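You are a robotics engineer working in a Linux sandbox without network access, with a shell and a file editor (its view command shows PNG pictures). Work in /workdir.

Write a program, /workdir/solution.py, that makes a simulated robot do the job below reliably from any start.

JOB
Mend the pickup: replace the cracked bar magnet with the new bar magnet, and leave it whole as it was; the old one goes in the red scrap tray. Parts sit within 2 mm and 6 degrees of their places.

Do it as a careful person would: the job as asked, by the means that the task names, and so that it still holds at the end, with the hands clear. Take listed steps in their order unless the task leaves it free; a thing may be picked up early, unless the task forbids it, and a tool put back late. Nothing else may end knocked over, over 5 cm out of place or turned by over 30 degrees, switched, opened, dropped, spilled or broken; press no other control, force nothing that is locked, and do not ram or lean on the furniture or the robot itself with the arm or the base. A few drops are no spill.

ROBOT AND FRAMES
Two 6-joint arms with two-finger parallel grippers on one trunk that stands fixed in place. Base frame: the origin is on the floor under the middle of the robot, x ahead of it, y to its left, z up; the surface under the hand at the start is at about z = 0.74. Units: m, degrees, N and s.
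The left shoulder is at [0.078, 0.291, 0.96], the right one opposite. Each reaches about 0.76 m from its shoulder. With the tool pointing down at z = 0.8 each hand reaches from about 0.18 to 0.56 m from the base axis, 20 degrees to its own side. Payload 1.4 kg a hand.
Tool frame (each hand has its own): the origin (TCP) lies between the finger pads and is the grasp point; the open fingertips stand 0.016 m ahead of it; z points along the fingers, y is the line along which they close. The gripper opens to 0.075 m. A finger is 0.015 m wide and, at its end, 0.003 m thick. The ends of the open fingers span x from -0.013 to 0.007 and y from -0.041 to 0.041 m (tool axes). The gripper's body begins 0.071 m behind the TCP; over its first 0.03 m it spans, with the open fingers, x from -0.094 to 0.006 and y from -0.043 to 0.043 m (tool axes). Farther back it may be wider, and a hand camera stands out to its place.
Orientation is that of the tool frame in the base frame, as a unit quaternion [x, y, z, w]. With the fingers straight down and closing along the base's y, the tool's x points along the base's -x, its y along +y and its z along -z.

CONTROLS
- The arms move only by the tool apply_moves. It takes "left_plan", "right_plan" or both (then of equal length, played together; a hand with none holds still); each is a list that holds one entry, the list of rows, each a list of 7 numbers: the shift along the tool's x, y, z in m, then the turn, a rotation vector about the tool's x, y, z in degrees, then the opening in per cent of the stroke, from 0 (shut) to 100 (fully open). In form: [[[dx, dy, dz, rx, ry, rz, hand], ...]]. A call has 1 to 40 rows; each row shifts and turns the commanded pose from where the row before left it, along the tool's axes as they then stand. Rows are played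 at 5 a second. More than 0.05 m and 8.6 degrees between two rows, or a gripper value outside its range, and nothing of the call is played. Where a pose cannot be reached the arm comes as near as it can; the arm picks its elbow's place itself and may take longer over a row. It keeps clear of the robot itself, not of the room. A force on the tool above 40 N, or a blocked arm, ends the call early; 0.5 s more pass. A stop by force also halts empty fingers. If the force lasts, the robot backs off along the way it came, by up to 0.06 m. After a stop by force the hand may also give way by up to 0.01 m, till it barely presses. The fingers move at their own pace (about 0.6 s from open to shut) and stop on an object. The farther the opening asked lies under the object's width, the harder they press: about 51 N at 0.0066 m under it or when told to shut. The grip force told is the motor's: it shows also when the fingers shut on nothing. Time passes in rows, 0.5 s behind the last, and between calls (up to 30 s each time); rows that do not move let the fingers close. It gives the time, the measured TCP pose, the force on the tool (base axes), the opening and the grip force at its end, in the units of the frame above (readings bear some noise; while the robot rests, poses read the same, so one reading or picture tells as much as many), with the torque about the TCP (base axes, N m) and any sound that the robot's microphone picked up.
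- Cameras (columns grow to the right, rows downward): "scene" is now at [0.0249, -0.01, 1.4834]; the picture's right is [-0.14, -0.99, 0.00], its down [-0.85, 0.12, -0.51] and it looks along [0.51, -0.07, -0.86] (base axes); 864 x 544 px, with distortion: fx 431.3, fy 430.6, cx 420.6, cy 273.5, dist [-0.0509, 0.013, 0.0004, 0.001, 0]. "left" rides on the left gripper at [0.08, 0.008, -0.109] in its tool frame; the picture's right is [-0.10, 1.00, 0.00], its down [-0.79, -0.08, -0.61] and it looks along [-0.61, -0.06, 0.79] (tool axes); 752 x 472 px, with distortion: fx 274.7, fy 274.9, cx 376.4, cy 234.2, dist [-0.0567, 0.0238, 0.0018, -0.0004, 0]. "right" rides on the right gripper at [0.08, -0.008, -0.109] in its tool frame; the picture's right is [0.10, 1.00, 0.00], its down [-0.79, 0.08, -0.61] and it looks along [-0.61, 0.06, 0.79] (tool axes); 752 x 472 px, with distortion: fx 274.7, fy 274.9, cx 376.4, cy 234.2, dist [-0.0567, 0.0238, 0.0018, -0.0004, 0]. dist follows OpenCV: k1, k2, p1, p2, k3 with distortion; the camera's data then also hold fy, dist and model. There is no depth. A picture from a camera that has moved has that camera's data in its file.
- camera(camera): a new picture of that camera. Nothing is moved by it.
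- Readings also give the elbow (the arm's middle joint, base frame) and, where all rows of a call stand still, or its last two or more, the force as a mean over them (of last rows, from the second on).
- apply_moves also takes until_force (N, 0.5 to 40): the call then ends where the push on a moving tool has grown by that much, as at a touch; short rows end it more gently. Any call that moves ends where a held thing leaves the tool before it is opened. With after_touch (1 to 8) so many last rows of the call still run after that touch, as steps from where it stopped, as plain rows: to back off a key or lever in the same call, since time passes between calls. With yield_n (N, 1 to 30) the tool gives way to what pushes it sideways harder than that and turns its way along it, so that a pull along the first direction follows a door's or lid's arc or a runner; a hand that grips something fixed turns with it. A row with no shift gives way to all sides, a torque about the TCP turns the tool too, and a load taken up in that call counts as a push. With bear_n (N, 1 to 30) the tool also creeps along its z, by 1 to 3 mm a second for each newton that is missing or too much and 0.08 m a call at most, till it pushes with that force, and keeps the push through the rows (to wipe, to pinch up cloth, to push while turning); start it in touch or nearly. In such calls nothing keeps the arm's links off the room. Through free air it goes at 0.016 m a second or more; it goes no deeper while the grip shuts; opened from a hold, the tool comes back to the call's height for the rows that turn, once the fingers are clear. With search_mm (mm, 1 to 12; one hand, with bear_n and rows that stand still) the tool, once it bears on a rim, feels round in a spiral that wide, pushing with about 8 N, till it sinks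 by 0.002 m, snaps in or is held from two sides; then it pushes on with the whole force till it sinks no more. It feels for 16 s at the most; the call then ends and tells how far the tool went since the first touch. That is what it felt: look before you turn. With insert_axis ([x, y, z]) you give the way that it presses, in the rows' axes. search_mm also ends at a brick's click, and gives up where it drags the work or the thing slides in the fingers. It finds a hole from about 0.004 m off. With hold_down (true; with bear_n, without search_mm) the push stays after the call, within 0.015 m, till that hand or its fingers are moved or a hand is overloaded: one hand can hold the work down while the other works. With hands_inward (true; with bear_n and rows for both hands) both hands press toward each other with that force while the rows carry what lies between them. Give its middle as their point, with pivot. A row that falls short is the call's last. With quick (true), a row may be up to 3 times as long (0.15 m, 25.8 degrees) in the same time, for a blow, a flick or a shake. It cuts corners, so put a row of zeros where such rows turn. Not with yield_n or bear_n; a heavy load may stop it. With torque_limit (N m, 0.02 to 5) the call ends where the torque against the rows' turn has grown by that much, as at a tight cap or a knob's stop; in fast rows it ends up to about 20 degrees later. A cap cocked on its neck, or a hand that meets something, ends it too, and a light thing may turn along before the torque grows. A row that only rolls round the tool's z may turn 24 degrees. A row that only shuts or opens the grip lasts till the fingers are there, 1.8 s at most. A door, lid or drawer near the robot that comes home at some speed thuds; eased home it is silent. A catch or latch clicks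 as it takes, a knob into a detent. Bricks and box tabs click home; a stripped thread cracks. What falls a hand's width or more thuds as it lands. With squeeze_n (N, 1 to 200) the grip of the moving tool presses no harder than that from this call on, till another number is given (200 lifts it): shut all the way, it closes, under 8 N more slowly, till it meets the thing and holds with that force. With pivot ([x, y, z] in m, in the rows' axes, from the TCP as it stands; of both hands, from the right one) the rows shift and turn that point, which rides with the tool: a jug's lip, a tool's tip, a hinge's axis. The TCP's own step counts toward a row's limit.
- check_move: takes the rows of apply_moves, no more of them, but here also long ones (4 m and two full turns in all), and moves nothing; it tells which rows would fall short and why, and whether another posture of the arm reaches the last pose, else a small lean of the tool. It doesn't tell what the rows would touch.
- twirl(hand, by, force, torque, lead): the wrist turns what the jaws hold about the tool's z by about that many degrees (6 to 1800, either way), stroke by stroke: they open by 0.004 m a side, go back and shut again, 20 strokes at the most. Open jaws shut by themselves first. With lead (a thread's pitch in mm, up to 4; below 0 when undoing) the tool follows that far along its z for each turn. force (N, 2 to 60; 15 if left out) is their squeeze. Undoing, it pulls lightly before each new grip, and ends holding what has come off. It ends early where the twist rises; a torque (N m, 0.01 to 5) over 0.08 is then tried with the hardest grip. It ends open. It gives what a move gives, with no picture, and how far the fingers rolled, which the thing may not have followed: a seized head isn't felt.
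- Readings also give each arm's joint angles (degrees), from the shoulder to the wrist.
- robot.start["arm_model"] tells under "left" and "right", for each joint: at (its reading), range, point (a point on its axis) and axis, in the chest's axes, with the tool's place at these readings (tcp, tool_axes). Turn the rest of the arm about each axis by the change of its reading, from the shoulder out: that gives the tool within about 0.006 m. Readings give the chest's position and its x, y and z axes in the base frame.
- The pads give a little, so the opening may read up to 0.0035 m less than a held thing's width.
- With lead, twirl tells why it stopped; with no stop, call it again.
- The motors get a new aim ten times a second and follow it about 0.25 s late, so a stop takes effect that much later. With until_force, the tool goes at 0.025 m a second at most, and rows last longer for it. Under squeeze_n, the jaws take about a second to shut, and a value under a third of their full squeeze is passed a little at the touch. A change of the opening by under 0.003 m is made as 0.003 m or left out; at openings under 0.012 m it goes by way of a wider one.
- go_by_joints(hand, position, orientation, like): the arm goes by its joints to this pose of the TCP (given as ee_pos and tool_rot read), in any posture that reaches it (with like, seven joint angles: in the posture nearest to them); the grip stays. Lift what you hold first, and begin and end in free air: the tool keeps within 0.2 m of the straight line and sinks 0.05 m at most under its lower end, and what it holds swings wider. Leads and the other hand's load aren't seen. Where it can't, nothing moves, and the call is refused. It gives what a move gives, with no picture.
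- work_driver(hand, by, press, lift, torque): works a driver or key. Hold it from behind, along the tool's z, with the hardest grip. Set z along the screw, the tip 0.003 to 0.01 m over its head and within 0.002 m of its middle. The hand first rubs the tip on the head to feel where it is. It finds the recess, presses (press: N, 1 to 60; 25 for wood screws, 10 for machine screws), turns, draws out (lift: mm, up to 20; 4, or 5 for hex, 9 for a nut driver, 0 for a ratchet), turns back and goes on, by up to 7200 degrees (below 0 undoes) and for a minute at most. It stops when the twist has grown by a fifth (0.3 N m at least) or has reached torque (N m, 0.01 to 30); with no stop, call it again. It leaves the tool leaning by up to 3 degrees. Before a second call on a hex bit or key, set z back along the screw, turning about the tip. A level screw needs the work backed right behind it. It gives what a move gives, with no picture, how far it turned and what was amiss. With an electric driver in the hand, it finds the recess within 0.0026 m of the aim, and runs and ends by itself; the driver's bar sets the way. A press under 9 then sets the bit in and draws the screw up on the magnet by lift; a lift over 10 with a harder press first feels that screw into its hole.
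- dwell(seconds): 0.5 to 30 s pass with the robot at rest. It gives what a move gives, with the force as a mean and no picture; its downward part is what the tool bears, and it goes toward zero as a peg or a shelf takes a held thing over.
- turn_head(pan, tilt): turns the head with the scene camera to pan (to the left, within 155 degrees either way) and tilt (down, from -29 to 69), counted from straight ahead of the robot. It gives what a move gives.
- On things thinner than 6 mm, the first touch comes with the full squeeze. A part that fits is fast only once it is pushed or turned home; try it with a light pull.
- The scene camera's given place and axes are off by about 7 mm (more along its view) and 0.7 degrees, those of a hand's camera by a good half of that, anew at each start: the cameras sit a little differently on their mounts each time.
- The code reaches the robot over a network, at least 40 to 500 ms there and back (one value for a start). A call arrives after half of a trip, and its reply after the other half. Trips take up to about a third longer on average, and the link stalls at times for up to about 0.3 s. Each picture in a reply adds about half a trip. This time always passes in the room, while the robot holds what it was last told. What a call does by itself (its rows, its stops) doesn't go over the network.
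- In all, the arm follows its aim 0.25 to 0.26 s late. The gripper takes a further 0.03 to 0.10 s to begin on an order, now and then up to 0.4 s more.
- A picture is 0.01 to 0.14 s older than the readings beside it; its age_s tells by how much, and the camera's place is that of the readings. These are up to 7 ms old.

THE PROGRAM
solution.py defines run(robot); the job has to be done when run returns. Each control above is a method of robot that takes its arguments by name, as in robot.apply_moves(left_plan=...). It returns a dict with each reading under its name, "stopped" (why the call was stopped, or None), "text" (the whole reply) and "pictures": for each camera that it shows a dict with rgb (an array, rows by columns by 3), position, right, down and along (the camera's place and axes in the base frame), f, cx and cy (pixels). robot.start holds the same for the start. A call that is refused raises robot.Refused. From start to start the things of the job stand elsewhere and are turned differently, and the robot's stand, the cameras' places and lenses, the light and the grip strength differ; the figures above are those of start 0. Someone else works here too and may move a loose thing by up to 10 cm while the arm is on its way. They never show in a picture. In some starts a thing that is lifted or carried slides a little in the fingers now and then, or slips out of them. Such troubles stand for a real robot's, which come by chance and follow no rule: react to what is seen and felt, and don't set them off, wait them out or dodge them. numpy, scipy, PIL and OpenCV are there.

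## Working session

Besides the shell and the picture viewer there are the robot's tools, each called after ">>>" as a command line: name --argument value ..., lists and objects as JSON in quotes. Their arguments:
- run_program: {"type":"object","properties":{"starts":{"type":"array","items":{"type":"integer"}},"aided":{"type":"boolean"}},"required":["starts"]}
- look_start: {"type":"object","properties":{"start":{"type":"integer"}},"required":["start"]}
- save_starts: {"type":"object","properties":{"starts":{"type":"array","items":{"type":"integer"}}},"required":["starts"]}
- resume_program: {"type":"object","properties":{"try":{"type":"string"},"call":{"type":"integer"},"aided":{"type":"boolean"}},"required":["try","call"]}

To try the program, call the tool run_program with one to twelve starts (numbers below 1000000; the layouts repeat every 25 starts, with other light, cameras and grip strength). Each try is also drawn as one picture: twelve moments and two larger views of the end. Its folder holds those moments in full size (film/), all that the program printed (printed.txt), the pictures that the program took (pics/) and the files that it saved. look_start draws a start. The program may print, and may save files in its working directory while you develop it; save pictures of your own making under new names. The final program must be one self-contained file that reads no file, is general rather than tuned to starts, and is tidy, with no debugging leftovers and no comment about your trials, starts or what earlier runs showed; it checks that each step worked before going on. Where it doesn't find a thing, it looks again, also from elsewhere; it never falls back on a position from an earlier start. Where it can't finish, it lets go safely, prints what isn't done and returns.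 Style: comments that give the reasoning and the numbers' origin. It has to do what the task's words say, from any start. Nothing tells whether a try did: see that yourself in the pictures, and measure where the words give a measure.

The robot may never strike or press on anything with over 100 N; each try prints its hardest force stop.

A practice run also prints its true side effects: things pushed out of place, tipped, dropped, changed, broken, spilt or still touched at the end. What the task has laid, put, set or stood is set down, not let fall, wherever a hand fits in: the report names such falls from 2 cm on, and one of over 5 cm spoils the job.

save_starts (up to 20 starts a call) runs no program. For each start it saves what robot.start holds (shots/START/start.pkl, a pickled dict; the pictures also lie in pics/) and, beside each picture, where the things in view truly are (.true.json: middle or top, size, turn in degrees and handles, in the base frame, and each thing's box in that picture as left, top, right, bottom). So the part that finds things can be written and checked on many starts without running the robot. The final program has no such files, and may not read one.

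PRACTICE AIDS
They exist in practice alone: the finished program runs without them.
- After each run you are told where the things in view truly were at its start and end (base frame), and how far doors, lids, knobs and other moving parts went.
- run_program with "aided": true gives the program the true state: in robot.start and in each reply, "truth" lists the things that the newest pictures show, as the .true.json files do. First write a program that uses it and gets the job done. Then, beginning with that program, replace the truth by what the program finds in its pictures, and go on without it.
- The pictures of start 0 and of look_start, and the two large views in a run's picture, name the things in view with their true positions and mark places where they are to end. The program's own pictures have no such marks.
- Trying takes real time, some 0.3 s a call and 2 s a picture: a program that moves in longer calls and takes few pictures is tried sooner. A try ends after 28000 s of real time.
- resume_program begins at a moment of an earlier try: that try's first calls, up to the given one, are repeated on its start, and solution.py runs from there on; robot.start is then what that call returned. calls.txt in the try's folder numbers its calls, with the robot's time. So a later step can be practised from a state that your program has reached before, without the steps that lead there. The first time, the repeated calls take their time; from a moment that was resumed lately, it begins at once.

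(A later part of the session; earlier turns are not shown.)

```bash
cd /workdir && sed -n 290,520p src/g_job.py; cat dev/hook.py; cat mk.sh sm.sh lg.sh
```

```text
        self.reach_for(name, press)
        bench.place[name] = shift @ bench.place[name]
        self.doubt(name)
        arm.move(shift @ arm.pose, contact=True)
        self.back_off(arm, 0.03)

    # ------------------------------------------------------------ putting down

    def let_go(self):
        name, grasp, hold = self.held
        arm = grasp.arm
        arm.relax()
        self.bench.place[name] = levelled(arm.pose @ hold)
        arm.set_opening(grasp.opening)
        self.held = None
        self.back_off(arm, grasp.shape.size[2] + 0.02)

    def lay_down(self, goal):
        """Set the held part down on the table or in the tray; from a tilted goal it comes to lie the other way up."""
        name, grasp, _ = self.held
        arm, bench, scrap = grasp.arm, self.bench, self.bench.over("tray", goal)
        if scrap:
            within = inv(bench.place["tray"]) @ goal
            self.approach(arm, raised(goal, 0.045) @ inv(self.held[2]))
            self.sight(arm, self.see_held(arm), "tray", FAR)
            goal = bench.place["tray"] @ within
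            arm.move(raised(goal, 0.02) @ inv(self.held[2]))
        else:
            self.travel(arm, raised(goal, 0.02) @ inv(self.held[2]))
            self.see_held(arm)
        tool = goal @ inv(self.held[2])
        arm.poise(tool, raised(tool, 0.01))
        if not arm.sink(tool, 8 * MM, 0.025):
            raise Trouble(f"nothing bears the {name}")
        if goal[2, 2] < 0:
            self.lean_over(arm, goal)
        self.let_go()
        if goal[2, 2] < 0.99:
            return self.doubt(name)
        bench.place[name][2, 3] = goal[2, 3]
        self.sight(arm, arm.look(), name, FAR)
        if scrap and bench.over("tray", bench.place[name]):
            del bench.place[name]

    def lean_over(self, arm, goal):
        """Lay a part that stands on its end down toward the hand; it swivels between the loosened pads."""
        _, grasp, hold = self.held
        start, corners = arm.pose, apply(arm.pose @ hold, grasp.shape.corners)
        foot, pads = corners[corners[:, 2].argmin()], apply(start, np.array([0, 0, 8 * MM]))
        axis = np.cross((0, 0, 1), goal[:3, 2])
        axis /= norm(axis)
        way = [arm.angles]
        for share in np.linspace(0.1, 1, 10):
            # The hand rises by half the angle meanwhile, which keeps the gripper's body off the table.
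            swing, rise = (frame(turn=axis * share * angle) for angle in (STEEP - 4 * DEG, -STEEP / 2))
            pose = frame(foot + apply(swing, pads - foot)) @ rise @ frame(-pads) @ start
            way.append(arm.solve(arm.corrected(pose, -1), way[-1]))
            if way[-1] is None:
                raise Trouble(f"the {arm.hand} arm does not reach far enough to turn the part over")
        arm.set_opening(0, squeeze_n=3)
        arm.follow(way[1:], contact=True)

    def insert(self, seat):
        """Lower the held part into its seat in the pickup."""
        name, grasp, _ = self.held
        arm, bench = grasp.arm, self.bench
        # How high over its seat a part first meets what guides it: the spacers, the pins, the bobbin.
        entry = {MAGNET: 4.5 * MM, BOBBIN: 8 * MM, COVER: 18.6 * MM}[grasp.shape]
        # How likely the part fits at each spot round where it seems to; the hold is known least lengthwise.
        spots = np.mgrid[-4:4.1:0.2, -4:4.1:0.2].transpose(1, 2, 0) * MM
        chance = (1 + ((spots / (0.9 * MM, 0.5 * MM)) ** 2).sum(2) / 3) ** -2.5

        def look(doubt=NEAR):
            self.sight(arm, self.see_held(arm, doubt is NEAR), "pickup", doubt)
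            spot = spots.reshape(-1, 2)[cv2.GaussianBlur(chance, (0, 0), 3).argmax()]
            return seat @ frame((*spot, 0)) @ inv(self.held[2])

        self.approach(arm, raised(seat, entry + 0.035) @ inv(self.held[2]))
        for _ in range(8):
            arm.sink(self.steer(arm, look, look(FAR), entry, 0.6 * MM), entry, 0.015)
            picture = arm.look()
            picture.in_front.append((grasp.shape, arm.pose @ self.held[2], 1.5 * MM))
            self.sight(arm, picture, "pickup", NEAR)
            landed = (inv(seat) @ arm.pose @ self.held[2])[:3, 3]
            if landed[2] < (2 if grasp.shape is MAGNET else 4) * MM and (name != "cover" or self.press_home(arm)):
                break
            chance *= 1 - 0.85 * np.exp(-(norm(spots - landed[:2], axis=2) / (0.8 * MM)) ** 4)
            arm.move(raised(arm.pose, entry + 0.028 - landed[2]))
        else:
            raise Trouble(f"the {name} does not go into its seat")
        self.let_go()
        bench.seated.append(name)
        bench.place[name] = seat
        picture = arm.look()
        self.sight(arm, picture, "pickup", 2 * NEAR)
        if self.seen_in_seat(Survey(picture), name) < 0.45:
            self.doubt(name)

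    def press_home(self, arm):
        """Push the cover down ever harder; returns whether it was heard to snap on."""
        for force in 14, 18, 22, 26, 30:  # push fits take up to 30 N
            arm.bear(force, squeeze_n=2 * SQUEEZE)
            self.snapped = "snap" in arm.reply["text"]
            if self.snapped:
                break
        arm.bear(1, squeeze_n=SQUEEZE)  # in the harder grip the cover's walls would pinch the bobbin
        return self.snapped

    # ------------------------------------------------------------ the order of work

    def next_move(self):
        """The part to move next and where to, or None when all is done."""
        bench, seated = self.bench, self.bench.seated
        in_the_way = [name for name in bench.loose() if bench.askew(name) or name == CRACKED]
        if in_the_way or seated != WHOLE[:len(seated)]:
            name = (in_the_way or seated)[-1]
            return name, "tray" if name == CRACKED else "table"
        if seated == WHOLE:
            return None if self.snapped else ("cover", "pickup")
        name = WHOLE[len(seated)]
        return name, "pickup" if bench.way[name] == UPRIGHT else "upright"

    def transfer(self, name, target):
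        plan = self.bench.plan(name, target)
        if plan is None:
            return self.drag(name, *self.bench.plan_drag(name))
        grasp, goal = plan
        self.pick(name, grasp)
        if self.bench.in_seat(name, goal):
            self.insert(goal)
        else:
            self.lay_down(goal)

    def begin(self):
        """Take the arms aside, survey the table, and learn from the first pictures how the hands stand."""
        pictures = [Picture(self.robot.start["pictures"][arm.hand], arm.pose @ arm.mount) for arm in self.arms]
        starts = [arm.reading for arm in self.arms]
        for arm in self.arms:
            arm.follow([arm.reach(self.aside(arm))])
        self.survey()
        shape, place = self.bench.shape("pickup"), self.bench.place["pickup"]
        for arm, picture, start in zip(self.arms, pictures, starts):
            picture.in_front = [(fingers(arm.opening), start, 2 * MM)]
            pose, match = picture.locate(shape, place, spread(20, 20, 20, 3.5, 3.5, 3.5), 120)
            if match > 0.6:
                arm.learn_pose(place @ inv(pose) @ start, start)

    def take_stock(self):
        """Empty the hands, take them aside and look over the table anew."""
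        if self.held:
            name, grasp, hold = self.held
            grasp.arm.play([grasp.arm.aim] * 4)  # time for empty fingers to shut
            self.bench.place[name] = levelled(grasp.arm.pose @ hold)
            if abs(grasp.arm.opening - grasp.width) > 4.5 * MM:
                self.held = None
                self.doubt(name)
            elif plan := self.bench.plan(name, "table", grasp):
                self.lay_down(plan[1])
            else:
                self.release()
        for arm in self.arms:
            if arm.pose[2, 3] < TABLE + 0.08:
                arm.set_opening(arm.opening + 4 * MM)
                self.back_off(arm, TABLE + 0.1 - arm.pose[2, 3])
        self.withdraw()
        self.survey()

    def release(self):
        """Lower the held part where it is until something bears it, and let it go."""
        name, grasp, _ = self.held
        grasp.arm.sink(grasp.arm.pose, 2 * MM, grasp.arm.pose[2, 3] - TABLE)
        self.let_go()
        self.doubt(name)

    def work(self):
        """Go on until a last look finds nothing left to do, or until there has been too much trouble."""
        first, troubles, checked = self.begin, [], False
        for _ in range(50):  # a job without mishaps takes about ten rounds
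            try:
                if first:
                    first()
                    first = None
                elif self.unsure:
                    self.inspect(next(iter(self.unsure)))
                elif move := self.next_move():
                    checked = False
                    self.transfer(*move)
                elif not checked:
                    first, checked = self.take_stock, True
                else:
                    return print("Done: the new magnet is in the pickup, and the cracked one is in the scrap tray.")
            except (Trouble, self.robot.Refused) as trouble:
                troubles.append(str(trouble))
                first = self.take_stock
                if len(troubles) > 12:
                    break
        self.give_up(troubles)

    def give_up(self, troubles):
        bench = self.bench
        with suppress(Trouble, self.robot.Refused):
            if self.held:
                self.release()
            self.withdraw()
        undone = {"the cracked magnet is not in the scrap tray": CRACKED in [*bench.place, *bench.seated],
                  "the new magnet is not in the pickup": NEW not in bench.seated,
                  "the pickup is not put together again": not self.snapped or bench.seated != WHOLE}
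        print("Not finished:", "; ".join([text for text in undone if undone[text]] + troubles[-1:]))


def run(robot):
    Job(robot).work()


# ======== development hook
import pickle as _pk, traceback as _tb, time as _time
_F=open('log.txt','w');_FITS=[];_TR={};_S=dict(n=0,t=0,pic=None)
def _v(x): return ' '.join('%5.1f'%v for v in x)
def _md(M): return _v(twist(M)/spread(1,1,1,1,1,1))
def _say(*a): print('%3d %5.0f'%(_S['n'],_S['t']),*a,file=_F,flush=True)
def _nm(sh):
    for n,s in [*THINGS.items(),*((n.split()[-1]+('','/side','/down')[k],p) for n,v in PARTS.items() for k,p in enumerate(v)),('heldcover',HELD_COVER),('tray',TRAY_OUTLINE)]:
        if s is sh: return n
    return 'P%d'%{15:0,16:1,17:2,24:3}.get(len(sh.pieces),9) if abs(sh.size[0]-.07)<1e-4 else 'fingers'
class _Robot:
    def __init__(s,r): s.r=r;s.start=r.start;s.Refused=r.Refused
    def __getattr__(s,k):
        f=getattr(s.r,k)
        def g(**kw):
            o=f(**kw);_S['n']+=1;_S['t']=o.get('t',_S['t'])
            if k=='camera':_S['pic']='%03d_%s'%(_S['n'],kw['camera'])
            if k=='camera' and o.get('truth'):
                T=o['truth'];T=T['things'] if isinstance(T,dict) else T
                _S['truth']={t['name']:t for t in T if 'centre' in t};_TR[_S['n']]=_S['truth']
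            for l in o['text'].split('\n'):
                if l.startswith('heard') or 'leant' in l or 'reach' in l or 'short' in l:_say('   ',l)
            if o.get('stopped'):_say('    STOP',o['stopped'],o['left_ee_pos'],o['right_ee_pos'])
            return o
        return g
def _true(name):
    t=_S.get('truth',{}).get({NEW:'new bar magnet',CRACKED:'cracked bar magnet','bobbin':'wound bobbin','cover':'pickup cover'}[name])
    if not t:return ''
    return 'TRUE %.1f %.1f z %.1f yaw %.1f tilt %.1f'%(*np.multiply(t['centre'],1000)-(0,0,740),t['yaw'],t['tilt'])
_loc=Picture.locate
def _locate(s,shape,expected,doubt,*a):
    r=_loc(s,shape,expected,doubt,*a)
    if s.size[0]<800 and _S.get('quiet')!=1:
        _say('      see %-7s %.2f'%(_nm(shape),r[1]),_md(inv(expected)@r[0]))
    _FITS.append((_S['pic'],_nm(shape),expected,r[0],r[1],s.pose,[(x.pieces,p,m) for x,p,m in s.in_front],shape.pieces if _nm(shape)=='fingers' else None))
    return r
Picture.locate=_locate
def _wrap(cls,k,show):
    f=getattr(cls,k)
    def g(s,*a,**kw):
        t=show(s,*a,**kw)
        if t:_say(t)
        return f(s,*a,**kw)
    setattr(cls,k,g)
def _after(cls,k,show):
    f=getattr(cls,k)
    def g(s,*a,**kw):
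        r=f(s,*a,**kw);_say(show(s,r,*a,**kw));return r
    setattr(cls,k,g)
def _mv(k):
    f=getattr(Arm,k)
    def g(s,goal,*a,**kw):
        p=s.pose;n=_S.get('mv',0);f(s,goal,*a,**kw);q=s.pose
        if _S.get('mv',0)!=n:return
        _S['mv']=n+1
        _say('    %-5s'%k,_v(1000*(goal-p)[:3,3]),'|',_v(twist(goal@inv(p))[3:]/DEG),' left',_v(1000*(goal-q)[:3,3]),'|',_v(twist(goal@inv(q))[3:]/DEG),' F',_v(s.reply[s.hand+'_wrist_force']))
    setattr(Arm,k,g)
_mv('move');_mv('nudge')
_sh=Job.see_held
def _see_held(J,arm,*a):
    h=J.held[2];q=_S.get('quiet');_S['quiet']=1
    try:r=_sh(J,arm,*a)
    finally:_S['quiet']=q
    if np.abs(twist(inv(h)@J.held[2])/spread(.6,.6,.6,1.5,1.5,1.5)).max()>1:_say('      SLID',_md(inv(h)@J.held[2]),'%.2f'%_FITS[-1][4],_true(J.held[0]))
    return r
Job.see_held=_see_held
_wrap(Job,'pick',lambda s,n,g:f'PICK {n} {g.arm.hand} lean {g.lean/DEG:.0f} ends {g.by_ends} off {g.offset/MM:.0f} way {s.bench.way[n]} at {_md(s.bench.place[n])}')
_wrap(Job,'lay_down',lambda s,g:f'LAY {_md(g)}')
_wrap(Job,'insert',lambda s,g:'INSERT')
_wrap(Job,'travel',lambda s,a,g:f'  travel {a.hand} err {_md(a.error)}')
_sg=Job.sight
def _sight(J,arm,p,n,d):
    import sys
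    _sg(J,arm,p,n,d)
    f=sys._getframe(1)
    if f.f_code.co_name=='insert' and J.held:_say(f'  LANDED {_md(inv(f.f_locals["seat"])@arm.pose@J.held[2])} {_true(J.held[0])}')
Job.sight=_sight
def _quiet(cls,k):
    f=getattr(cls,k)
    def g(*a):
        q=_S.get('quiet');_S['quiet']=1
        try:return f(*a)
        finally:_S['quiet']=q
    setattr(cls,k,g)
_quiet(Job,'make_out');_quiet(Job,'seen_in_seat')
_after(Job,'make_out',lambda s,r,p,n:f'MADE OUT {n} merit {r[0]:.2f} way {r[1]} {_md(r[2])} {_true(n)}')
_after(Job,'seen_in_seat',lambda s,r,p,n:f'  in seat {n} {r:.2f}')
_wrap(Job,'drag',lambda s,n,g,sh:f'DRAG {n} {g.arm.hand} lean {g.lean/DEG:.0f} by {_md(sh)}')
_wrap(Job,'lean_over',lambda s,a,g:'LEAN OVER')
_wrap(Job,'inspect',lambda s,n:f'INSPECT {n} {_md(s.bench.place[n])}')
_wrap(Job,'transfer',lambda s,n,t:f'TRANSFER {n} -> {t}')
_st=Job.steer
def _steer(arm,look,goal,entry,aside):
    o=[]
    def lk():
        q=_S.get('quiet');_S['quiet']=1
        try:g=look()
        finally:_S['quiet']=q
        gate=raised(g,entry);h=arm.pose[2,3]-gate[2,3];d=(arm.pose-arm.slanted(gate,h))[:2,3]/MM;u=g[:2,3]-arm.pivots[0,:2];u/=norm(u)
        o.append('%.1f %.1f h%.0f y%.1f'%(d@u,u[0]*d[1]-u[1]*d[0],h/MM,twist(arm.pose@inv(g))[5]/DEG));_S['g']=g;return g
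    try:return _st(arm,lk,goal,entry,aside)
    finally:_say('  steer',' | '.join(o),' m%.2f'%_FITS[-1][4],'tilt',_v(twist(arm.pose@inv(_S['g']))[3:5]/DEG),'elbow %.0f'%arm.angles[2])
Job.steer=staticmethod(_steer)
_after(Job,'survey',lambda s,r:'ODD '+'; '.join(n+' '+_true(n) for n in (NEW,CRACKED,'bobbin','cover') if _true(n) and not _true(n).endswith('tilt 0.0')))
_after(Job,'survey',lambda s,r:'SURVEY '+'; '.join('%s %.0f %.0f %.0f'%(n,*1000*p[:2,3],heading(p)/DEG) for n,p in s.bench.place.items()))
_after(Arm,'set_opening',lambda s,r,o,**k:'  grip %.1f -> %.1f'%(1000*o,1000*s.opening))
_ti=Trouble.__init__
def _tinit(s,*a): _ti(s,*a);_say('TROUBLE',*a);print(_S['n'],str(a[0])[:30],str(a[0])[55:75])
Trouble.__init__=_tinit
def _enc(J,x):
    if isinstance(x,Grasp):return ('G',J.arms.index(x.arm),[(n,k) for n,v in PARTS.items() for k,p in enumerate(v) if p is x.shape][0],grasps(x.arm,x.shape,False).index(x))
    if isinstance(x,tuple):return ('T',*[_enc(J,v) for v in x])
    return x
def _dec(J,x):
    if isinstance(x,tuple):return grasps(J.arms[x[1]],PARTS[x[2][0]][x[2][1]],False)[x[3]] if x[0]=='G' else tuple(_dec(J,v) for v in x[1:])
    return x
_ST={}
def _saver(k):
    f=getattr(Job,k)
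    def g(J,*a):
        _ST.setdefault(_S['n'],_pk.dumps(dict(fn=k,args=_enc(J,a),job={n:_enc(J,v) for n,v in J.__dict__.items() if n not in('robot','arms','bench')},arms=[{n:v for n,v in A.__dict__.items() if n not in('robot','reply')} for A in J.arms],bench={n:(v.astype(np.float16) if n=='room' and v is not None else v) for n,v in J.bench.__dict__.items() if n not in('arms','grasps')})))
        return f(J,*a)
    setattr(Job,k,g)
for _k in('transfer','insert','lay_down','take_stock','inspect'):_saver(_k)
def _restore(robot):
    import base64,zlib
    D=_pk.loads(zlib.decompress(base64.b64decode(_RESUME)));J=Job.__new__(Job);J.robot=robot;J.arms=[]
    for d in D['arms']:
        A=Arm.__new__(Arm);A.__dict__.update(d);A.robot=robot;A.reply=robot.start;J.arms.append(A)
    J.bench=Bench(J.arms);J.bench.__dict__.update(D['bench']);J.bench.room=J.bench.room.astype(np.float32)
    J.__dict__.update({n:_dec(J,v) for n,v in D['job'].items()});_S['n']=_CALL
    return J,D['fn'],_dec(J,D['args'])
def _resumed(robot):
    J,fn,a=_restore(robot)
    try:getattr(J,fn)(*a)
    except Trouble:
        if not _GO_ON:return
        Job.begin=Job.take_stock;return J.work()
    if _GO_ON:Job.begin=lambda s:0;J.work()
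_RESUME=None
_run=run
def run(robot):
    try: (_resumed if _RESUME else _run)(_Robot(robot))
    except Exception as e:
        _F.write(_tb.format_exc());print('EXC',repr(e))
    finally:
        _say('END cpu %.0f'%_time.process_time());_pk.dump(_FITS,open('fits.pkl','wb'));_F.close();_pk.dump(_TR,open('truth.pkl','wb'))
        import zlib;_pk.dump({k:zlib.compress(v) for k,v in _ST.items()},open('states.pkl','wb'))
cd /workdir; cat src/*.py dev/hook.py > solution.py
if [ -n "$1" ]; then python3 -c "
import pickle,base64;S=pickle.load(open('runs/$1/states.pkl','rb'))
if $2 not in S:print(sorted(S))
print('_RESUME=%r;_CALL=$2;_GO_ON=${3:-0}'%base64.b64encode(S[$2]),file=open('solution.py','a'))"; fi
[ -n "$4" ] && cat $4 >> solution.py
python3 -c "import ast;ast.parse(open('solution.py').read())"
# sm.sh run-number : one block per start
for d in $(ls -d runs/$1_* | sort -t t -k3 -n); do echo "== $d"; grep -a 'PICK\|LANDED\|heard\|TROUBLE\|Error' $d/log.txt | python3 -c "
import sys,re
o=''
for l in sys.stdin:
    w=l.split()
    if 'PICK' in l:o+=' |%s %s %s'%(w[0],w[3][:3],'r' if ' right ' in l else '')
    elif 'LANDED' in l:o+=' [%s,%s,%s]'%tuple(w[3:6])
    elif 'heard' in l:o+=' '+w[-1].upper()
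    else:o+=' !'+w[0]
print(o)"; done
# lg.sh [run-glob] [from-line] : compact log
r=${1:-$(ls -d runs/* | tail -1 | cut -d/ -f2)}
grep -v 'move \|nudge \|travel \|grip ' runs/$r/log.txt | grep -v '  see ' | sed 's/\.0 / /g;s/  */ /g' | tail -n +${2:-1} | cut -c1-230
```

```bash
cd /workdir && ls dev && cat dev/d21.py dev/d8.py dev/st.py dev/u.py
```

```text
a1.py
b1.py
b2.py
b3.py
c1.py
c2.py
c3.pkl
c3.py
c4.py
c5.py
c_pic_old.py
core0.py
d1.py
d10.py
d11.py
d12.py
d13.py
d14.py
d15.py
d16.py
d17.py
d18.py
d19.py
d2.py
d20.py
d21.py
d3.py
d4.py
d5.py
d6.py
d7.py
d8.py
d9.py
dd.py
dp.py
drops.pkl
e1.py
e2.py
e3.py
f1.py
fake.py
hook.py
kin.py
mont.py
mount0left.npy
mount0right.npy
mount11left.npy
mount1left.npy
mount24left.npy
mount2left.npy
mount3left.npy
mount4left.npy
mount5left.npy
mount6left.npy
mount8left.npy
mount8right.npy
mount9left.npy
mv.py
ov.py
p1.py
p2.py
p3.py
q1.py
q2.py
q3.py
q4.pkl
q4.py
q5.py
r1.py
r2.py
r3.py
s1.py
s2.py
s3.py
s4.py
s5.py
s6.py
s7.py
s8.py
sim.py
st.py
t1.py
t10.py
t11.py
t12.py
t13.py
t2.py
t3.py
t4.py
t5.py
t6.py
t7.py
t8.py
t9.py
tr.py
u.py
v0.py
x_drop.py
__name__='x';exec(open('/workdir/dev/ov.py').read())
R={};J=Job.__new__(Job)
for d in sorted(glob.glob('runs/050_*')):
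    run=d.split('/')[1];F,files=load(run);seen=set();L=open(d+'/log.txt').read()
    ins={int(l.split()[0]) for l in L.split('\n') if 'in seat' in l}
    for f in F:
        if not f[0] or 'scene' in f[0] or f[1] not in('magnet','bobbin','cover') or f[0] in seen:continue
        c=int(f[0].split('_')[0]);p=None
        if (c in ins) or re.search(r'^ *%d +\d+ +see %s '%(c,f[1]),L,re.M) if (re:=__import__('re')) else 0:
            if c not in ins and (f[4]<.48 or c%2):continue
            seen.add(f[0]);p=pic_of(f,files[c]);t0=time.time();V=Survey(p);o=V.overlap(SH[f[1]],f[3],V.colour(f[1]))[0]
            R.setdefault((f[1],c in ins),[]).append((round(o*(f[4] if c in ins else 1),2),run[9:],c))
print(time.time()-t0)
for k,v in R.items():print(k,len(v),[(float(a),b,c) for a,b,c in sorted(v)[:8]],np.median([x[0] for x in v]))
exec(open('/workdir/dev/u.py').read())
class Rb: pass
r=Rb();r.start=pickle.load(open('/workdir/shots/0/start.pkl','rb'))
arms=[Arm(r,'left'),Arm(r,'right')]
N={'pickup':'pickup cover','leaflet':'pickup leaflet','tray':'red scrap tray','rest':'magnet rest',NEW:'new bar magnet'}
fs=[sorted(glob.glob(d+'/pics/*scene.png'))[1] for p in sys.argv[2:] for d in sorted(glob.glob(f'runs/{p}_*'))]
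for f in fs[int(sys.argv[1])::2]:
    s=int(f.split('start')[1].split('/')[0]);T=truth(s);t0=time.time()
    J=Job.__new__(Job);J.bench=Bench(arms);J.unsure={};p=Picture(loadpic(f))
    for a in arms:
        P=tool_pose((0.21, 0.33 if a.hand == "left" else -0.33, 1.0), 0, 10 * DEG);p.in_front+=[(whole_hand(.075),P,.02),(MOTOR,P@a.motor(a.reach(P)),.02)]
    lo=p.locate;Q=[]
    def spy(sh,*a):
        r=lo(sh,*a);Q.append((sh,r[1]));return r
    p.locate=spy;V=Survey(p,True);F=J.find_all(V);o=''
    for n,M in F.items():
        if N.get(n) not in T:o+=' |%s FALSE'%n;continue
        if n=='leaflet':M=M@frame((0,.0765,0))
        t=T[N[n]];o+=' |%s %d %d %.0f'%(n[:3],*(1000*(M[:2,3]-t['centre'][:2])),(heading(M)/DEG-t['yaw']+90)%180-90)
    print(s,o,'MISS'*(len(F)<5),'cov %.2f bob %.2f'%tuple(max([q for sh,q in Q if sh is x],default=0) for x in (COVER,BOBBIN)),'mag',[round(q,2) for sh,q in Q if sh is MAGNET],'tint %.2f'%np.median(V.along(V.tint,F[NEW],MAGNET)) if NEW in F else '','%.0fs'%(time.time()-t0),flush=True)
exec(open('/workdir/dev/u.py').read())
import zlib
def state(run,call):
    D=pickle.loads(zlib.decompress(pickle.load(open(f'/workdir/runs/{run}/states.pkl','rb'))[call]));arms=[]
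    for d in D['arms']:A=Arm.__new__(Arm);A.__dict__.update(d);arms.append(A)
    B=Bench(arms);B.__dict__.update(D['bench']);B.room=B.room.astype(np.float32);return arms,B
import sys,glob,json,pickle,time,os
import numpy as np,cv2
np.set_printoptions(precision=2,suppress=True,linewidth=220,formatter={'float':lambda x:'%6.2f'%x})
for f in sorted(glob.glob('/workdir/src/*.py')): exec(compile(open(f).read(),f,'exec'))
def loadpic(f):
    d=json.load(open(f[:-4]+'.json'));d['rgb']=cv2.imread(f)[:,:,::-1].copy();return d
def draw(pic,items,crop=(215,0,535,280),z=3,txt=''):
    im=cv2.resize(np.clip(pic.rgb[crop[1]:crop[3],crop[0]:crop[2]],0,255).astype(np.uint8),None,fx=z,fy=z,interpolation=cv2.INTER_CUBIC)
    for k,(B,M) in enumerate(items):
        for u in (pic.project(M,pic.visible_edges(B,M)[0])-crop[:2]+.5)*z-.5:
            if np.abs(u).max()<1e4: cv2.circle(im,(int(u[0]*16),int(u[1]*16)),13,[(255,0,255),(0,255,0),(0,0,255),(255,255,0)][k%4],-1,cv2.LINE_AA,4)
    cv2.putText(im,txt,(4,14),0,.5,(255,255,255),1)
    return im
def sheet(ims,cols,f='/workdir/pics/m1.png'):
    h=max(m.shape[0] for m in ims);w=max(m.shape[1] for m in ims);W=np.zeros((h*((len(ims)+cols-1)//cols),w*cols,3),np.uint8)
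    for i,m in enumerate(ims):W[i//cols*h:i//cols*h+m.shape[0],i%cols*w:i%cols*w+m.shape[1]]=m
    cv2.imwrite(f,W[:,:,::-1])
def mmdeg(M): return twist(M)/spread(1,1,1,1,1,1)
S10=[1,2,7,8,11,13,17,19,21,22,23,24]
def toolpose(e):
    M=np.eye(4);M[:3,:3]=e[5];M[:3,3]=e[4];return M
def calibrate(D,keys,groups,reaches,lam=.1,verbose=True):
    """groups: list of dict(pose, expected, doubt, views=[(pic, make(D)->Shape, cachekey)])"""
    x0=np.array([D[k] for k in keys],float);x=x0.copy();nx=len(x);lam=np.array([lam.get(k,.1) if isinstance(lam,dict) else lam for k in keys])
    for r in reaches:
        D={**D,**dict(zip(keys,x))};cache={};H=np.zeros((nx+6*len(groups),)*2);g=np.zeros(len(H));E=[]
        for j,G in enumerate(groups):
            M=G['pose'];s=slice(nx+6*j,nx+6*j+6)
            for p,mk,ck in G['views']:
                if ck not in cache:
                    B=mk(D);dP=[]
                    for k in keys:
                        for h in(-.003,.003):
                            B2=mk({**D,k:D[k]+h})
                            if len(B2.points)==len(B.points):dP.append((B2.points-B.points)/h);break
                        else: dP.append(0*B.points)
                    cache[ck]=B,np.array(dP),{tuple(q):i for i,q in enumerate(B.points)}
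                B,dP,ix=cache[ck];P,A=p.visible_edges(B,M)
                if len(P)<15:continue
                i=[ix[tuple(q)] for q in P];u,n=p.edge_normals(M,P,A);q,w=p.nearest_edges(u,n,r);f=lambda M,X:((p.project(M,X)-q)*n).sum(1);e=f(M,P)
                J=np.array([(f(M,P+.01*dP[a][i])-e)/.01 for a in range(nx)]+[(f(M@frame(d[:3],d[3:]),P)-e)/1e-5 for d in np.eye(6)*1e-5]).T
                W=w/(1+(e/(.3*r))**2);id_=np.r_[np.arange(nx),np.arange(s.start,s.stop)]
                H[np.ix_(id_,id_)]+=J.T@(J*W[:,None]);g[id_]+=J.T@(W*e);E+=list(e[w>.5])
            H[s,s]+=np.diag(G['doubt']**-2);g[s]+=twist(inv(G['expected'])@M)*G['doubt']**-2
        H[:nx,:nx]+=np.diag(lam);g[:nx]+=lam*(x-x0);d=-np.linalg.solve(H,g);x=x+d[:nx]
        for j,G in enumerate(groups):G['pose']=G['pose']@frame(d[nx+6*j:][:3],d[nx+6*j+3:][:3])
    if verbose:print({k:round(float(v),2) for k,v in zip(keys,x)},round(float(np.median(np.abs(E))),3))
    return {**D,**dict(zip(keys,x))}
def truth(s):
    T={}
    for k in (s%25,s%25+25):
        for f in glob.glob(f'/workdir/shots/{k}/pics/*.true.json'):
            for t in json.load(open(f))['things']:
                if 'centre' in t: T[t['name']]=t
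    return T
```

```bash
cd /workdir && cat dev/c2.py dev/c3.py dev/fake.py dev/sim.py dev/d20.py dev/ov.py
```

```text
exec(open('/workdir/dev/dd.py').read().replace("PICKUP[2-k]","pickup(*[CRACKED,'bobbin'][:2-k])"))
ims=[];sel=[int(a) for a in sys.argv[1:]];D=drops()
for i,e in enumerate(D):
    if sel and i not in sel:continue
    P=getpic(e,'hand');t0=time.time()
    hand='left' if 'left' in e['hand'][0] else 'right'
    P.in_front=[(fingers(.075),P.pose@inv(np.load(f'dev/mount{e["s"]}{hand}.npy')),.8*MM)]
    B=Bench([]);B.seated=[CRACKED,'bobbin'][:2-e['k']];B.place['pickup']=e['pk'];name=['cover','bobbin',CRACKED][e['k']]
    N={'red scrap tray':'tray','magnet rest':'rest','new bar magnet':NEW,'pickup leaflet':'leaflet'}
    B.place.update({N[n]:flat(*t['centre'][:2],t['yaw']*DEG) for n,t in e['T'].items() if n in N})
    if 'leaflet' in B.place:B.place['leaflet']=B.place['leaflet']@frame((0,-.0765,0))
    d=os.path.dirname(e['hand'][0])[:-5];n=int([l for l in open(d+'/log.txt',errors='ignore') if ' DROP ' in l][e['k']].split()[0]);TT=pickle.load(open(d+'/truth.pkl','rb'))[n]
    for n,tn in [('cover','pickup cover'),('bobbin','wound bobbin')][:e['k']]+[(NEW,'new bar magnet')]:
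        if tn in TT:t=TT[tn];B.place[n]=flat(*t['centre'][:2],t['yaw']*DEG);B.way[n]=int(t['tilt']==90)
    B.place[name]=flat(*e['c'][:2],0)
    J=Job.__new__(Job);J.bench=B
    m,way,M=J.make_out(P,name)
    if M is None:print(i,'none');continue
    sh=PARTS[name][way];c=apply(M,np.array([0,0,sh.size[2]/2]));tilt=np.arccos(M[2,2])/DEG
    print(i,e['s'],'cbm'[e['k']],'%.2f'%m,'d',(1000*(c-e['c'])).round().astype(int),'yaw %.0f'%((heading(M)/DEG-e['yaw']+90)%180-90),'way %d tilt %.0f/%.0f'%(way,tilt,e['tilt']),'%.0fs'%(time.time()-t0),flush=True)
    u,v=P.project(np.eye(4),e['c'][None])[0].astype(int).clip([90,90],[660,380])
    ims.append(draw(P,[(sh,M)],(u-90,v-90,u+90,v+90),2,str(i)))
if sel:sheet(ims,4)
exec(open('/workdir/dev/dd.py').read())
R={}
for e in drops():
    P=getpic(e,'hand');hand='left' if 'left' in e['hand'][0] else 'right'
    P.in_front=[(fingers(.075),P.pose@inv(np.load(f'dev/mount{e["s"]}{hand}.npy')),.8*MM)]
    J=Job.__new__(Job);J.bench=Bench([]);J.bench.place['pickup']=e['pk'];V=Survey(P);N=['cover','bobbin',CRACKED]
    R.setdefault('absent '+N[e['k']],[]).append(J.seen_in_seat(V,N[e['k']]))
    if e['k']<2:R.setdefault('present '+N[e['k']+1],[]).append(J.seen_in_seat(V,N[e['k']+1]))
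for n,v in R.items():print(n,np.sort(v))

# ---- dev: drop the held part on the way (open the fingers), as a stand-in for a slip
_FK=dict(n=0,at=None,d=None,rng=None,J=None,seen=set())
_pick0=Job.pick
def _pick1(J,name,grasp):
    _FK['at']=None;_pick0(J,name,grasp)
    if _FK['rng'] is None:_FK['rng']=np.random.default_rng(int(abs(J.robot.start['left_ee_pos'][0]*1e4+J.robot.start['pictures']['scene']['f']*1e3))+_SEED)
    key=(name,J.bench.over('pickup',J.bench.place[name]))
    if key not in _FK['seen'] and _FK['rng'].random()<_PROB(*key):
        _FK.update(at=grasp.arm.reading[:2,3].copy(),d=_FK['rng'].uniform(*_DIST),J=J)
    _FK['seen'].add(key)
Job.pick=_pick1
_play0=Arm.play
def _play1(A,aims,**kw):
    if _FK['at'] is not None and _FK['J'].held and not kw:
        far=[k for k,q in enumerate(aims) if norm(A.forward(q)[0][:2,3]-_FK['at'])>_FK['d']]
        if far:
            k=far[0];aims=aims[:k+2];_FK['at']=None;name,g,_=_FK['J'].held
            poses=[A.forward(q)[0] for q in [A.aim,*aims]]
            rows=[[*(twist(inv(a)@b)/(1,1,1,DEG,DEG,DEG)).tolist(),A.grip if i<k-1 else (g.width+.008)/.075*100] for i,(a,b) in enumerate(zip(poses,poses[1:]))]
            A.read(A.robot.apply_moves(**{A.hand+'_plan':[rows+[[0]*6+[rows[-1][6]]]*2+[[0]*7]*3]}));A.aim=aims[-1].copy()
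            _say('FAKE SLIP',name,'%.0f'%(1000*_FK['d']));_FK['n']+=1
            raise Trouble('the held thing left the tool (fake)')
    _play0(A,aims,**kw)
Arm.play=_play1
_SEED=0;_PROB=lambda name,seated:1.0*seated;_DIST=(.02,.08)
# kinematic stand-in for the robot
exec(open('/workdir/dev/u.py').read())
class Rb: pass
r=Rb();r.start=pickle.load(open('/workdir/shots/0/start.pkl','rb'))
arms=[Arm(r,'left'),Arm(r,'right')];B=Bench(arms)
N={'pickup cover':'pickup','pickup leaflet':'leaflet','red scrap tray':'tray','magnet rest':'rest','new bar magnet':NEW}
J=Job.__new__(Job);J.bench=B;J.arms=arms;low=[1,1,1]
H=whole_hand(.03).points[::4]
def follow(a,way,contact=False):
    for q in list(way)[::2]+[way[-1]]:
        P=a.forward(q)[0];pts=apply(P,np.r_[H,apply(a.motor(q),MOTOR.points[::4])])
        for k,n in enumerate(('sill','leaflet')):
            if n in B.place:low[k]=min(low[k],THINGS[n].distance(apply(inv(B.place[n]),pts)))
        low[2]=min(low[2],apply(P,H[H[:,2]<-.02])[:,2].min()-TABLE)
    a.angles=np.array(way[-1]);a.reading=a.forward(a.angles)[0]
Arm.follow=follow;Arm.sink=lambda a,g,e,d:a.nudge(g) or True;Arm.relax=lambda a:0
def so(a,o,**k):a.opening=o or (J.g.width if k else 0)
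Arm.set_opening=so
class P:
    in_front=[]
    def locate(s,sh,e,*a):return e,1
Arm.look=lambda a:P();Job.sight=lambda J,a,p,n,d:J.sighted.add((a.hand,n));Job.see_held=lambda *a:0
def ph(J,a):J.snapped=True;return True
Job.press_home=ph;Job.seen_in_seat=lambda *a:1;Survey.__init__=lambda *a:None
out=['']
_pl=Bench.plan
def plan(B,*st):
    p=_pl(B,*st)
    if p is None:out[0]+='|%s NOPLAN'%st[0][:3];return
    g,G=p;n=st[0];J.g=g
    out[0]+='|%s>%s %s%d%s%s %.0f+%.0f'%(n[:3],st[1][:2],g.arm.hand[0],round(g.lean/DEG),'E'*g.by_ends,'O'*bool(g.offset),B.effort(n,g,B.place[n]),B.effort(n,g,G));return g,G
Bench.plan=plan
def setup(s):
    T=truth(s);B.seated=[CRACKED,'bobbin','cover'];B.place={N[n]:flat(*t['centre'][:2],t['yaw']*DEG) for n,t in T.items() if n in N}
    if 'leaflet' in B.place:B.place['leaflet']=B.place['leaflet']@frame((0,-.0765,0))
    B.place['sill']=B.place['pickup'];B.place['body']=np.eye(4);J.held=None;J.sighted=set();J.unsure={};J.snapped=False;B.way=dict.fromkeys(PARTS,UPRIGHT)
    for n in B.seated:B.place[n]=B.seat(n)
    c=Survey.CELLS;q=apply(inv(B.place['pickup']),np.c_[c,0*c[:,0]])
    B.room=np.minimum(np.minimum(q[:,1]+.19,.3-q[:,1]),.5-np.abs(q[:,0]-.1)).reshape(Survey.SIZE).clip(0);B.room[-25:]=0;B.room[:25]=0;B.room[:,:25]=0;B.room[:,-25:]=0
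    out[0]=''
    for a in arms:a.opening=.075;a.follow([a.reach(J.aside(a))])
def step(st):
    low[:]=1,1,1
    try:J.transfer(*st)
    except Trouble as e:out[0]+=' TROUBLE %s'%e;return False
    out[0]+=''.join(' %s%.0f'%(c,1000*v) for c,v in zip('SLT',low) if v<(.02 if c!='T' else .012));return True
__name__='x';exec(open('/workdir/dev/ov.py').read())
src=open('src/e_survey.py').read().replace("self.tint =","self.w,self.y=warmth,yellow;self.tint =");exec(src)
ims=[]
for a in sys.argv[1:]:
    run,c=a.split(':');F,files=load(run);f=[f for f in F if f[0] and int(f[0].split('_')[0])==int(c)]
    p=pic_of(f[-1],files[int(c)]);V=Survey(p);m=V.silhouette(SH[f[-1][1]].corners,f[-1][3])&V.unclaimed
    print(a,f[-1][1],*[np.percentile(x[m],[10,30,50,70,90]) for x in(V.w,V.y,V.light)],'other %.2f red %.2f'%(V.other[m].mean(),V.red[m].mean()))
    ims.append(draw(p,[],(0,0,752,472),.8,a))
    p.rgb=p.rgb*.3+120*np.dstack([V.red|V.cream,V.cream|V.grey,V.dark])+30*V.bare[...,None];ims.append(draw(p,[],(0,0,752,472),.8))
sheet(ims,2)
# ov.py run cols zoom call[:crop]...
exec(open('/workdir/dev/u.py').read())
def load(run):
    run=glob.glob(f'/workdir/runs/{run}')[0];F=pickle.load(open(run+'/fits.pkl','rb'))
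    calls=[int(l.split()[0]) for l in open(run+'/calls.txt') if 'camera' in l]
    files=[f for f in sorted(glob.glob(run+'/pics/*.png'),key=lambda f:int(os.path.basename(f).split('_')[0])) if '/000_' not in f]
    return F,dict(zip(calls[::-1],files[::-1]))
SH={'heldcover':HELD_COVER,**THINGS,**{n.split()[-1]+('','/side','/down')[k]:p for n,v in PARTS.items() for k,p in enumerate(v)},**{f'P{k}':pickup(*WHOLE[:k]) for k in range(4)}}
def pic_of(f,file):
    p=Picture(loadpic(file),f[5]);p.in_front=[(Shape(x),P,m) for x,P,m in f[6]];return p
if __name__=='__main__':
    F,files=load(sys.argv[1]);ims=[];z=float(sys.argv[3])
    for a in sys.argv[4:]:
        c,*cr=a.split(':');c=int(c);cr=tuple(map(int,cr[0].split(','))) if cr else (235,40,515,320)
        fs=[f for f in F if f[0] and int(f[0].split('_')[0])==c]
        p=Picture(loadpic(files[c]));im=draw(p,[],cr,z,f'{c} '+' '.join('%s %.2f'%(f[1],f[4]) for f in fs))
        for k,f in enumerate(fs[:3]):
            p=pic_of(f,files[c]);B=SH[f[1]] if f[7] is None else Shape(f[7]);it=[(B,f[3])]
            L=[p.project(f[3],p.visible_edges(B,f[3])[0])]
            if k==0 and p.in_front and p.size[0]<800:
                B,P,_=p.in_front[0];keep=p.in_front;p.in_front=[];L.append(p.project(P,p.visible_edges(B,P)[0]))
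            for j,U in enumerate(L):
                for u in (U-cr[:2]+.5)*z-.5:
                    if np.abs(u).max()<1e4: cv2.circle(im,(int(u[0]*16),int(u[1]*16)),13,(255,255,0) if j else [(255,0,255),(0,255,0),(0,0,255)][k%3],-1,cv2.LINE_AA,4)
        ims.append(im)
    sheet(ims,int(sys.argv[2]))
```

```bash
cd /workdir && (python3 dev/d8.py 0 043 044 049 > /tmp/o0.txt 2>&1 & python3 dev/d8.py 1 043 044 049 > /tmp/o1.txt 2>&1; wait; cat /tmp/o0.txt /tmp/o1.txt | cut -c1-170)
```

```text
0  |pic 9 14 0 |lea 5 16 0 |tra 10 11 -0 |res 9 12 -0 |new 7 13 -0  cov 0.28 bob 0.17 mag [0.92, 0.0, 0.09, 0.0, 0.09, 0.0] tint 0.32 8s
17  |pic -9 6 0 |lea -8 8 0 |tra -9 5 0 |res -10 5 -0 |new -10 5 0  cov 0.25 bob 0.23 mag [0.94, 0.13, 0.0, 0.13, 0.0, 0.0] tint 0.28 7s
21  |pic -5 0 0 |lea 0 2 0 |tra -3 1 -0 |res -4 0 -1 |new -5 0 -0  cov 0.25 bob 0.01 mag [0.96, 0.01, 0.0, 0.01, 0.0, 0.02] tint 0.32 8s
24  |pic -7 4 1 |lea -1 6 0 |tra -6 6 1 |res -7 6 -0 |new -6 4 0  cov 0.18 bob 0.38 mag [0.97, 0.4, 0.09, 0.4, 0.09, 0.37] tint 0.31 8s
4  |pic -7 14 0 |lea -8 16 1 |tra -8 13 0 |res -8 13 -0 |new -9 13 -0  cov 0.29 bob 0.22 mag [0.95, 0.12, 0.02, 0.12, 0.02, 0.19] tint 0.35 8s
6  |pic -8 -5 0 |lea -3 -1 0 |tra -7 -2 1 |res -7 -4 -0 |new -7 -6 1  cov 0.26 bob 0.00 mag [0.95, 0.0, 0.0, 0.0, 0.0, 0.1] tint 0.36 7s
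27  |pic -8 0 -0 |leaflet FALSE |tra -10 4 0 |res -8 2 1 |new -7 -2 0  cov 0.26 bob 0.18 mag [0.97, 0.21, 0.0, 0.21, 0.0, 0.17] tint 0.32 7s
33  |pic 0 8 -0 |lea 0 9 -0 |tra 1 5 -0 |res 0 7 1 |new 1 9 0  cov 0.26 bob 0.17 mag [0.96, 0.17, 0.0, 0.17, 0.0, 0.19] tint 0.34 8s
36  |pic -3 -12 0 |lea -1 -12 -1 |tra -2 -13 1 |res -3 -12 -0 |new -4 -12 0  cov 0.28 bob 0.20 mag [0.93, 0.0, 0.08, 0.0, 0.08, 0.15] tint 0.31 7s
38  |pic 4 3 1 |lea 0 4 1 |tra 8 0 1 |res 5 0 -0 |new 3 1 1  cov 0.26 bob 0.20 mag [0.97, 0.11, 0.94, 0.11, 0.04, 0.09] tint 0.29 7s
40  |pic -6 7 -0 |leaflet FALSE |tra -7 3 0 |res -8 5 -0 |new -8 6 0  cov 0.30 bob 0.36 mag [0.91, 0.18, 0.91, 0.18, 0.15, 0.26] tint 0.33 8s
43  |pic -7 3 -0 |lea 0 6 0 |tra -9 4 -0 |res -9 4 -1 |new -8 3 -0  cov 0.29 bob 0.24 mag [0.97, 0.01, 0.06, 0.01, 0.06, 0.0] tint 0.35 8s
50  |pic 3 2 -0 |lea 6 3 -0 |tra 1 2 -0 |res 1 2 -1 |new 2 2 -1  cov 0.27 bob 0.31 mag [0.96, 0.0, 0.31, 0.0, 0.31, 0.05] tint 0.28 8s
52  |pic 7 7 -1 |leaflet FALSE |tra 4 3 -0 |res 4 5 0 |new 5 9 -1  cov 0.30 bob 0.29 mag [0.93, 0.28, 0.05, 0.28, 0.05, 0.22] tint 0.29 7s
54  |pic 4 3 -0 |lea 0 1 0 |tra 3 -2 1 |res 2 0 -0 |new 2 3 -1  cov 0.27 bob 0.30 mag [0.89, 0.05, 0.88, 0.05, 0.18, 0.21] tint 0.34 7s
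56  |pic 1 17 0 |lea 4 22 0 |tra 3 19 1 |res 2 17 0 |new 1 15 1  cov 0.26 bob 0.14 mag [0.96, 0.02, 0.03, 0.02, 0.03, 0.05] tint 0.33 7s
58  |pic 11 -5 -1 |lea 15 -5 -1 |tra 9 -5 -1 |res 9 -4 -1 |new 12 -5 -0  cov 0.23 bob 0.40 mag [0.97, 0.32, 0.21, 0.32, 0.21, 0.14] tint 0.30 9s
60  |pic -4 4 0 |lea 1 6 0 |tra -4 5 0 |res -3 5 -0 |new -3 4 0  cov 0.29 bob 0.20 mag [0.94, 0.0, 0.19, 0.0, 0.19, 0.19] tint 0.34 8s
1  |pic 14 11 1 |lea 4 8 1 |tra 16 5 0 |res 13 5 1 |new 13 7 1  cov 0.30 bob 0.13 mag [0.91, 0.05, 0.04, 0.05, 0.04, 0.04] tint 0.30 8s
19  |pic 0 8 -0 |lea 0 8 0 |tra 0 7 0 |res -1 7 -0 |new 0 7 0  cov 0.29 bob 0.35 mag [0.92, 0.09, 0.0, 0.09, 0.0, 0.08] tint 0.29 8s
22  |pic -5 -13 -0 |lea 2 -12 0 |tra -4 -11 -0 |res -5 -12 -0 |new -6 -12 0  cov 0.29 bob 0.37 mag [0.98, 0.0, 0.0, 0.0, 0.0, 0.0] tint 0.29 8s
3  |pic 6 -2 -0 |lea 7 -2 0 |tra 5 -4 -0 |res 4 -3 -0 |new 4 -2 -0  cov 0.27 bob 0.17 mag [0.95, 0.0, 0.0, 0.0, 0.0, 0.0] tint 0.31 7s
5  |pic -2 -7 -1 |lea 9 -6 -1 |tra -7 -4 -1 |res -4 -5 -0 |new -2 -4 -1  cov 0.27 bob 0.20 mag [0.97, 0.1, 0.41, 0.1, 0.41, 0.03] tint 0.30 8s
9  |pic 4 -6 0 |lea 6 -5 0 |tra 6 -8 1 |res 4 -7 0 |new 4 -7 0  cov 0.30 bob 0.38 mag [0.95, 0.01, 0.01, 0.01, 0.01, 0.1] tint 0.34 8s
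32  |pic 7 6 0 |lea 9 8 0 |tra 8 5 0 |res 7 6 0 |new 7 5 0  cov 0.26 bob 0.16 mag [0.93, 0.0, 0.93, 0.0, 0.45, 0.0] tint 0.27 7s
35  |pic -1 -3 0 |lea 3 0 0 |tra -1 -1 0 |res -1 -2 1 |new -1 -3 1  cov 0.28 bob 0.21 mag [0.94, 0.0, 0.21, 0.0, 0.21, 0.22] tint 0.29 8s
37  |pic -6 4 0 |lea -3 8 1 |tra -3 6 1 |res -4 4 1 |new -3 4 1  cov 0.28 bob 0.40 mag [0.96, 0.05, 0.06, 0.05, 0.06, 0.01] tint 0.35 8s
39  |pic -12 6 -0 |lea -5 11 -0 |tra -12 9 1 |res -11 7 0 |new -11 6 0  cov 0.25 bob 0.07 mag [0.97, 0.03, 0.01, 0.03, 0.01, 0.01] tint 0.33 8s
42  |pic 4 2 0 |lea 0 4 0 |tra 7 -3 1 |res 4 0 1 |new 7 0 1  cov 0.27 bob 0.18 mag [0.86, 0.21, 0.08, 0.21, 0.08, 0.15] tint 0.31 8s
49  |pic -10 -1 -0 |lea -5 0 -1 |tra -14 -2 -0 |res -13 -1 -1 |new -10 -1 -0  cov 0.20 bob 0.42 mag [0.95, 0.01, 0.1, 0.01, 0.1, 0.43] tint 0.28 8s
51  |pic -3 -6 -0 |lea 0 -6 0 |tra -5 -7 -0 |res -4 -6 -0 |new -4 -7 0  cov 0.25 bob 0.49 mag [0.96, 0.17, 0.16, 0.17, 0.16, 0.17] tint 0.32 7s
53  |pic 7 -4 0 |lea 9 -4 -0 |tra 7 -6 0 |res 6 -5 -0 |new 5 -4 -1  cov 0.26 bob 0.17 mag [0.94, 0.0, 0.06, 0.0, 0.06, 0.17] tint 0.33 7s
55  |pic 12 12 -0 |lea 10 12 0 |tra 10 7 0 |res 9 9 -0 |new 9 9 0  cov 0.29 bob 0.30 mag [0.91, 0.02, 0.2, 0.02, 0.2, 0.09] tint 0.23 8s
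57  |pic 7 3 0 |lea 12 6 0 |tra 8 4 0 |res 7 4 -0 |new 7 4 0  cov 0.24 bob 0.37 mag [0.97, 0.04, 0.08, 0.04, 0.08, 0.1] tint 0.36 7s
59  |pic -11 17 -0 |lea -9 18 0 |tra -13 16 -0 |res -12 16 -0 |new -13 16 -1  cov 0.27 bob 0.33 mag [0.95, 0.1, 0.17, 0.1, 0.17, 0.35] tint 0.34 8s
74  |pic 0 -4 0 |lea 4 -1 -0 |tra 0 -3 0 |res -1 -2 -0 |new 0 -3 0  cov 0.20 bob 0.34 mag [0.95, 0.22, 0.95, 0.22, 0.26, 0.49] tint 0.32 7s
```

```bash
cd /workdir && sed -i "s/o=V.overlap(SH\[f\[1\]\],f\[3\],V.colour(f\[1\]))\[0\]/o=V.overlap(SH[f[1]],f[3],V.colour(f[1]) if c in ins else V.plain)[0]/" dev/d21.py && (python3 dev/d21.py > /tmp/o0.txt 2>&1 & python3 dev/c3.py > /tmp/o1.txt 2>&1; wait; cat /tmp/o0.txt /tmp/o1.txt)
```

```text
0.006405830383300781
('magnet', False) 40 [(0.71, '67', 128), (0.72, '61', 130), (0.75, '68', 126), (0.78, '68', 270), (0.83, '57', 102), (0.83, '64', 128), (0.83, '69', 106), (0.86, '62', 136)] 0.955
('magnet', True) 14 [(0.38, '66', 160), (0.47, '57', 135), (0.51, '64', 164), (0.54, '62', 169), (0.56, '65', 162), (0.57, '43', 192), (0.58, '68', 187), (0.59, '61', 166)] 0.585
('bobbin', True) 21 [(0.45, '65', 209), (0.45, '65', 229), (0.45, '65', 252), (0.46, '65', 219), (0.46, '65', 239), (0.46, '65', 262), (0.47, '65', 242), (0.5, '65', 265)] 0.59
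('cover', False) 16 [(0.99, '61', 204), (0.99, '68', 224), (1.0, '43', 232), (1.0, '55', 36), (1.0, '55', 202), (1.0, '57', 38), (1.0, '57', 188), (1.0, '62', 226)] 1.0
('cover', True) 11 [(0.74, '66', 249), (0.78, '62', 263), (0.82, '65', 372), (0.84, '43', 274), (0.84, '57', 229), (0.85, '55', 242), (0.86, '68', 260), (0.88, '64', 256)] 0.85
('bobbin', False) 17 [(0.89, '65', 178), (0.9, '69', 156), (0.92, '57', 154), (0.92, '66', 176), (0.92, '67', 66), (0.93, '55', 70), (0.93, '57', 66), (0.93, '65', 298)] 0.93
absent cover [  0.04   0.04   0.04   0.05   0.05   0.05   0.05   0.05   0.07   0.11   0.13]
present bobbin [  0.05   0.08   0.10   0.10   0.10   0.39   0.44   0.63   0.68   0.69   0.73]
absent bobbin [  0.00   0.00   0.00   0.00   0.00   0.00   0.02   0.05   0.10]
present cracked magnet [  0.24   0.39   0.44   0.49   0.55   0.58   0.60   0.60   0.62]
absent cracked magnet [  0.00   0.01   0.01   0.01   0.02   0.02   0.09   0.18   0.32]
```

```bash
cd /workdir && cat dev/dd.py && python3 dev/d20.py 050_start66:160 050_start57:135 050_start65:209 && python3 dev/ov.py 050_start66 2 2 160 && cp pics/m1.png pics/m2.png && python3 dev/d20.py 050_start66:160 050_start57:135 050_start65:209 >/dev/null
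```

```text
# the staged drops of run 048: head and hand picture, registered on the true pickup
exec(open('/workdir/dev/u.py').read())
def drops():
    if os.path.exists('/workdir/dev/drops.pkl'):return pickle.load(open('/workdir/dev/drops.pkl','rb'))
    out=[]
    for d in sorted(glob.glob('/workdir/runs/048_*')):
        s=int(d.split('start')[1]);T=truth(s);pk=flat(*T['pickup cover']['centre'][:2],T['pickup cover']['yaw']*DEG)
        fs=sorted(glob.glob(d+'/pics/*.png'));sc=[i for i,f in enumerate(fs) if 'scene' in f]
        for k,L in enumerate(l for l in open(d+'/log.txt',errors='ignore') if ' DROP ' in l):
            w=L.split('TRUE')[1].split();c=np.array([float(w[0]),float(w[1]),740+float(w[3])])*MM
            if c[2]<.7 or (s==7 and k==1):continue
            e=dict(s=s,k=k,c=c,yaw=float(w[5]),tilt=float(w[7]),pk=pk,T=T)
            for key,f in(('hand',fs[sc[2+k]-1]),('head',fs[sc[2+k]])):
                P=Picture(loadpic(f));pose,m=P.locate(PICKUP[2-k],pk,spread(14,14,12,3,3,3) if key=='hand' else spread(8,8,6,.7,.7,1),150)
                e[key]=(f,pk@inv(pose)@P.pose,m)
            out.append(e)
    pickle.dump(out,open('/workdir/dev/drops.pkl','wb'));return out
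def getpic(e,key):return Picture(loadpic(e[key][0]),e[key][1])
050_start66:160 magnet [  0.36   0.38   0.39   0.42   0.62] [  0.01   0.04   0.06   0.10   0.31] [  0.19   0.21   0.25   0.30   0.37] other 1.00 red 0.00
050_start57:135 magnet [  0.27   0.29   0.30   0.45   0.90] [ -0.01  -0.00   0.01   0.18   0.74] [  0.31   0.37   0.40   0.45   0.63] other 1.00 red 0.00
050_start65:209 bobbin/side [  0.40   0.41   0.43   0.44   0.52] [  0.07   0.09   0.10   0.12   0.16] [  0.23   0.25   0.26   0.29   0.40] other 1.00 red 0.02
```

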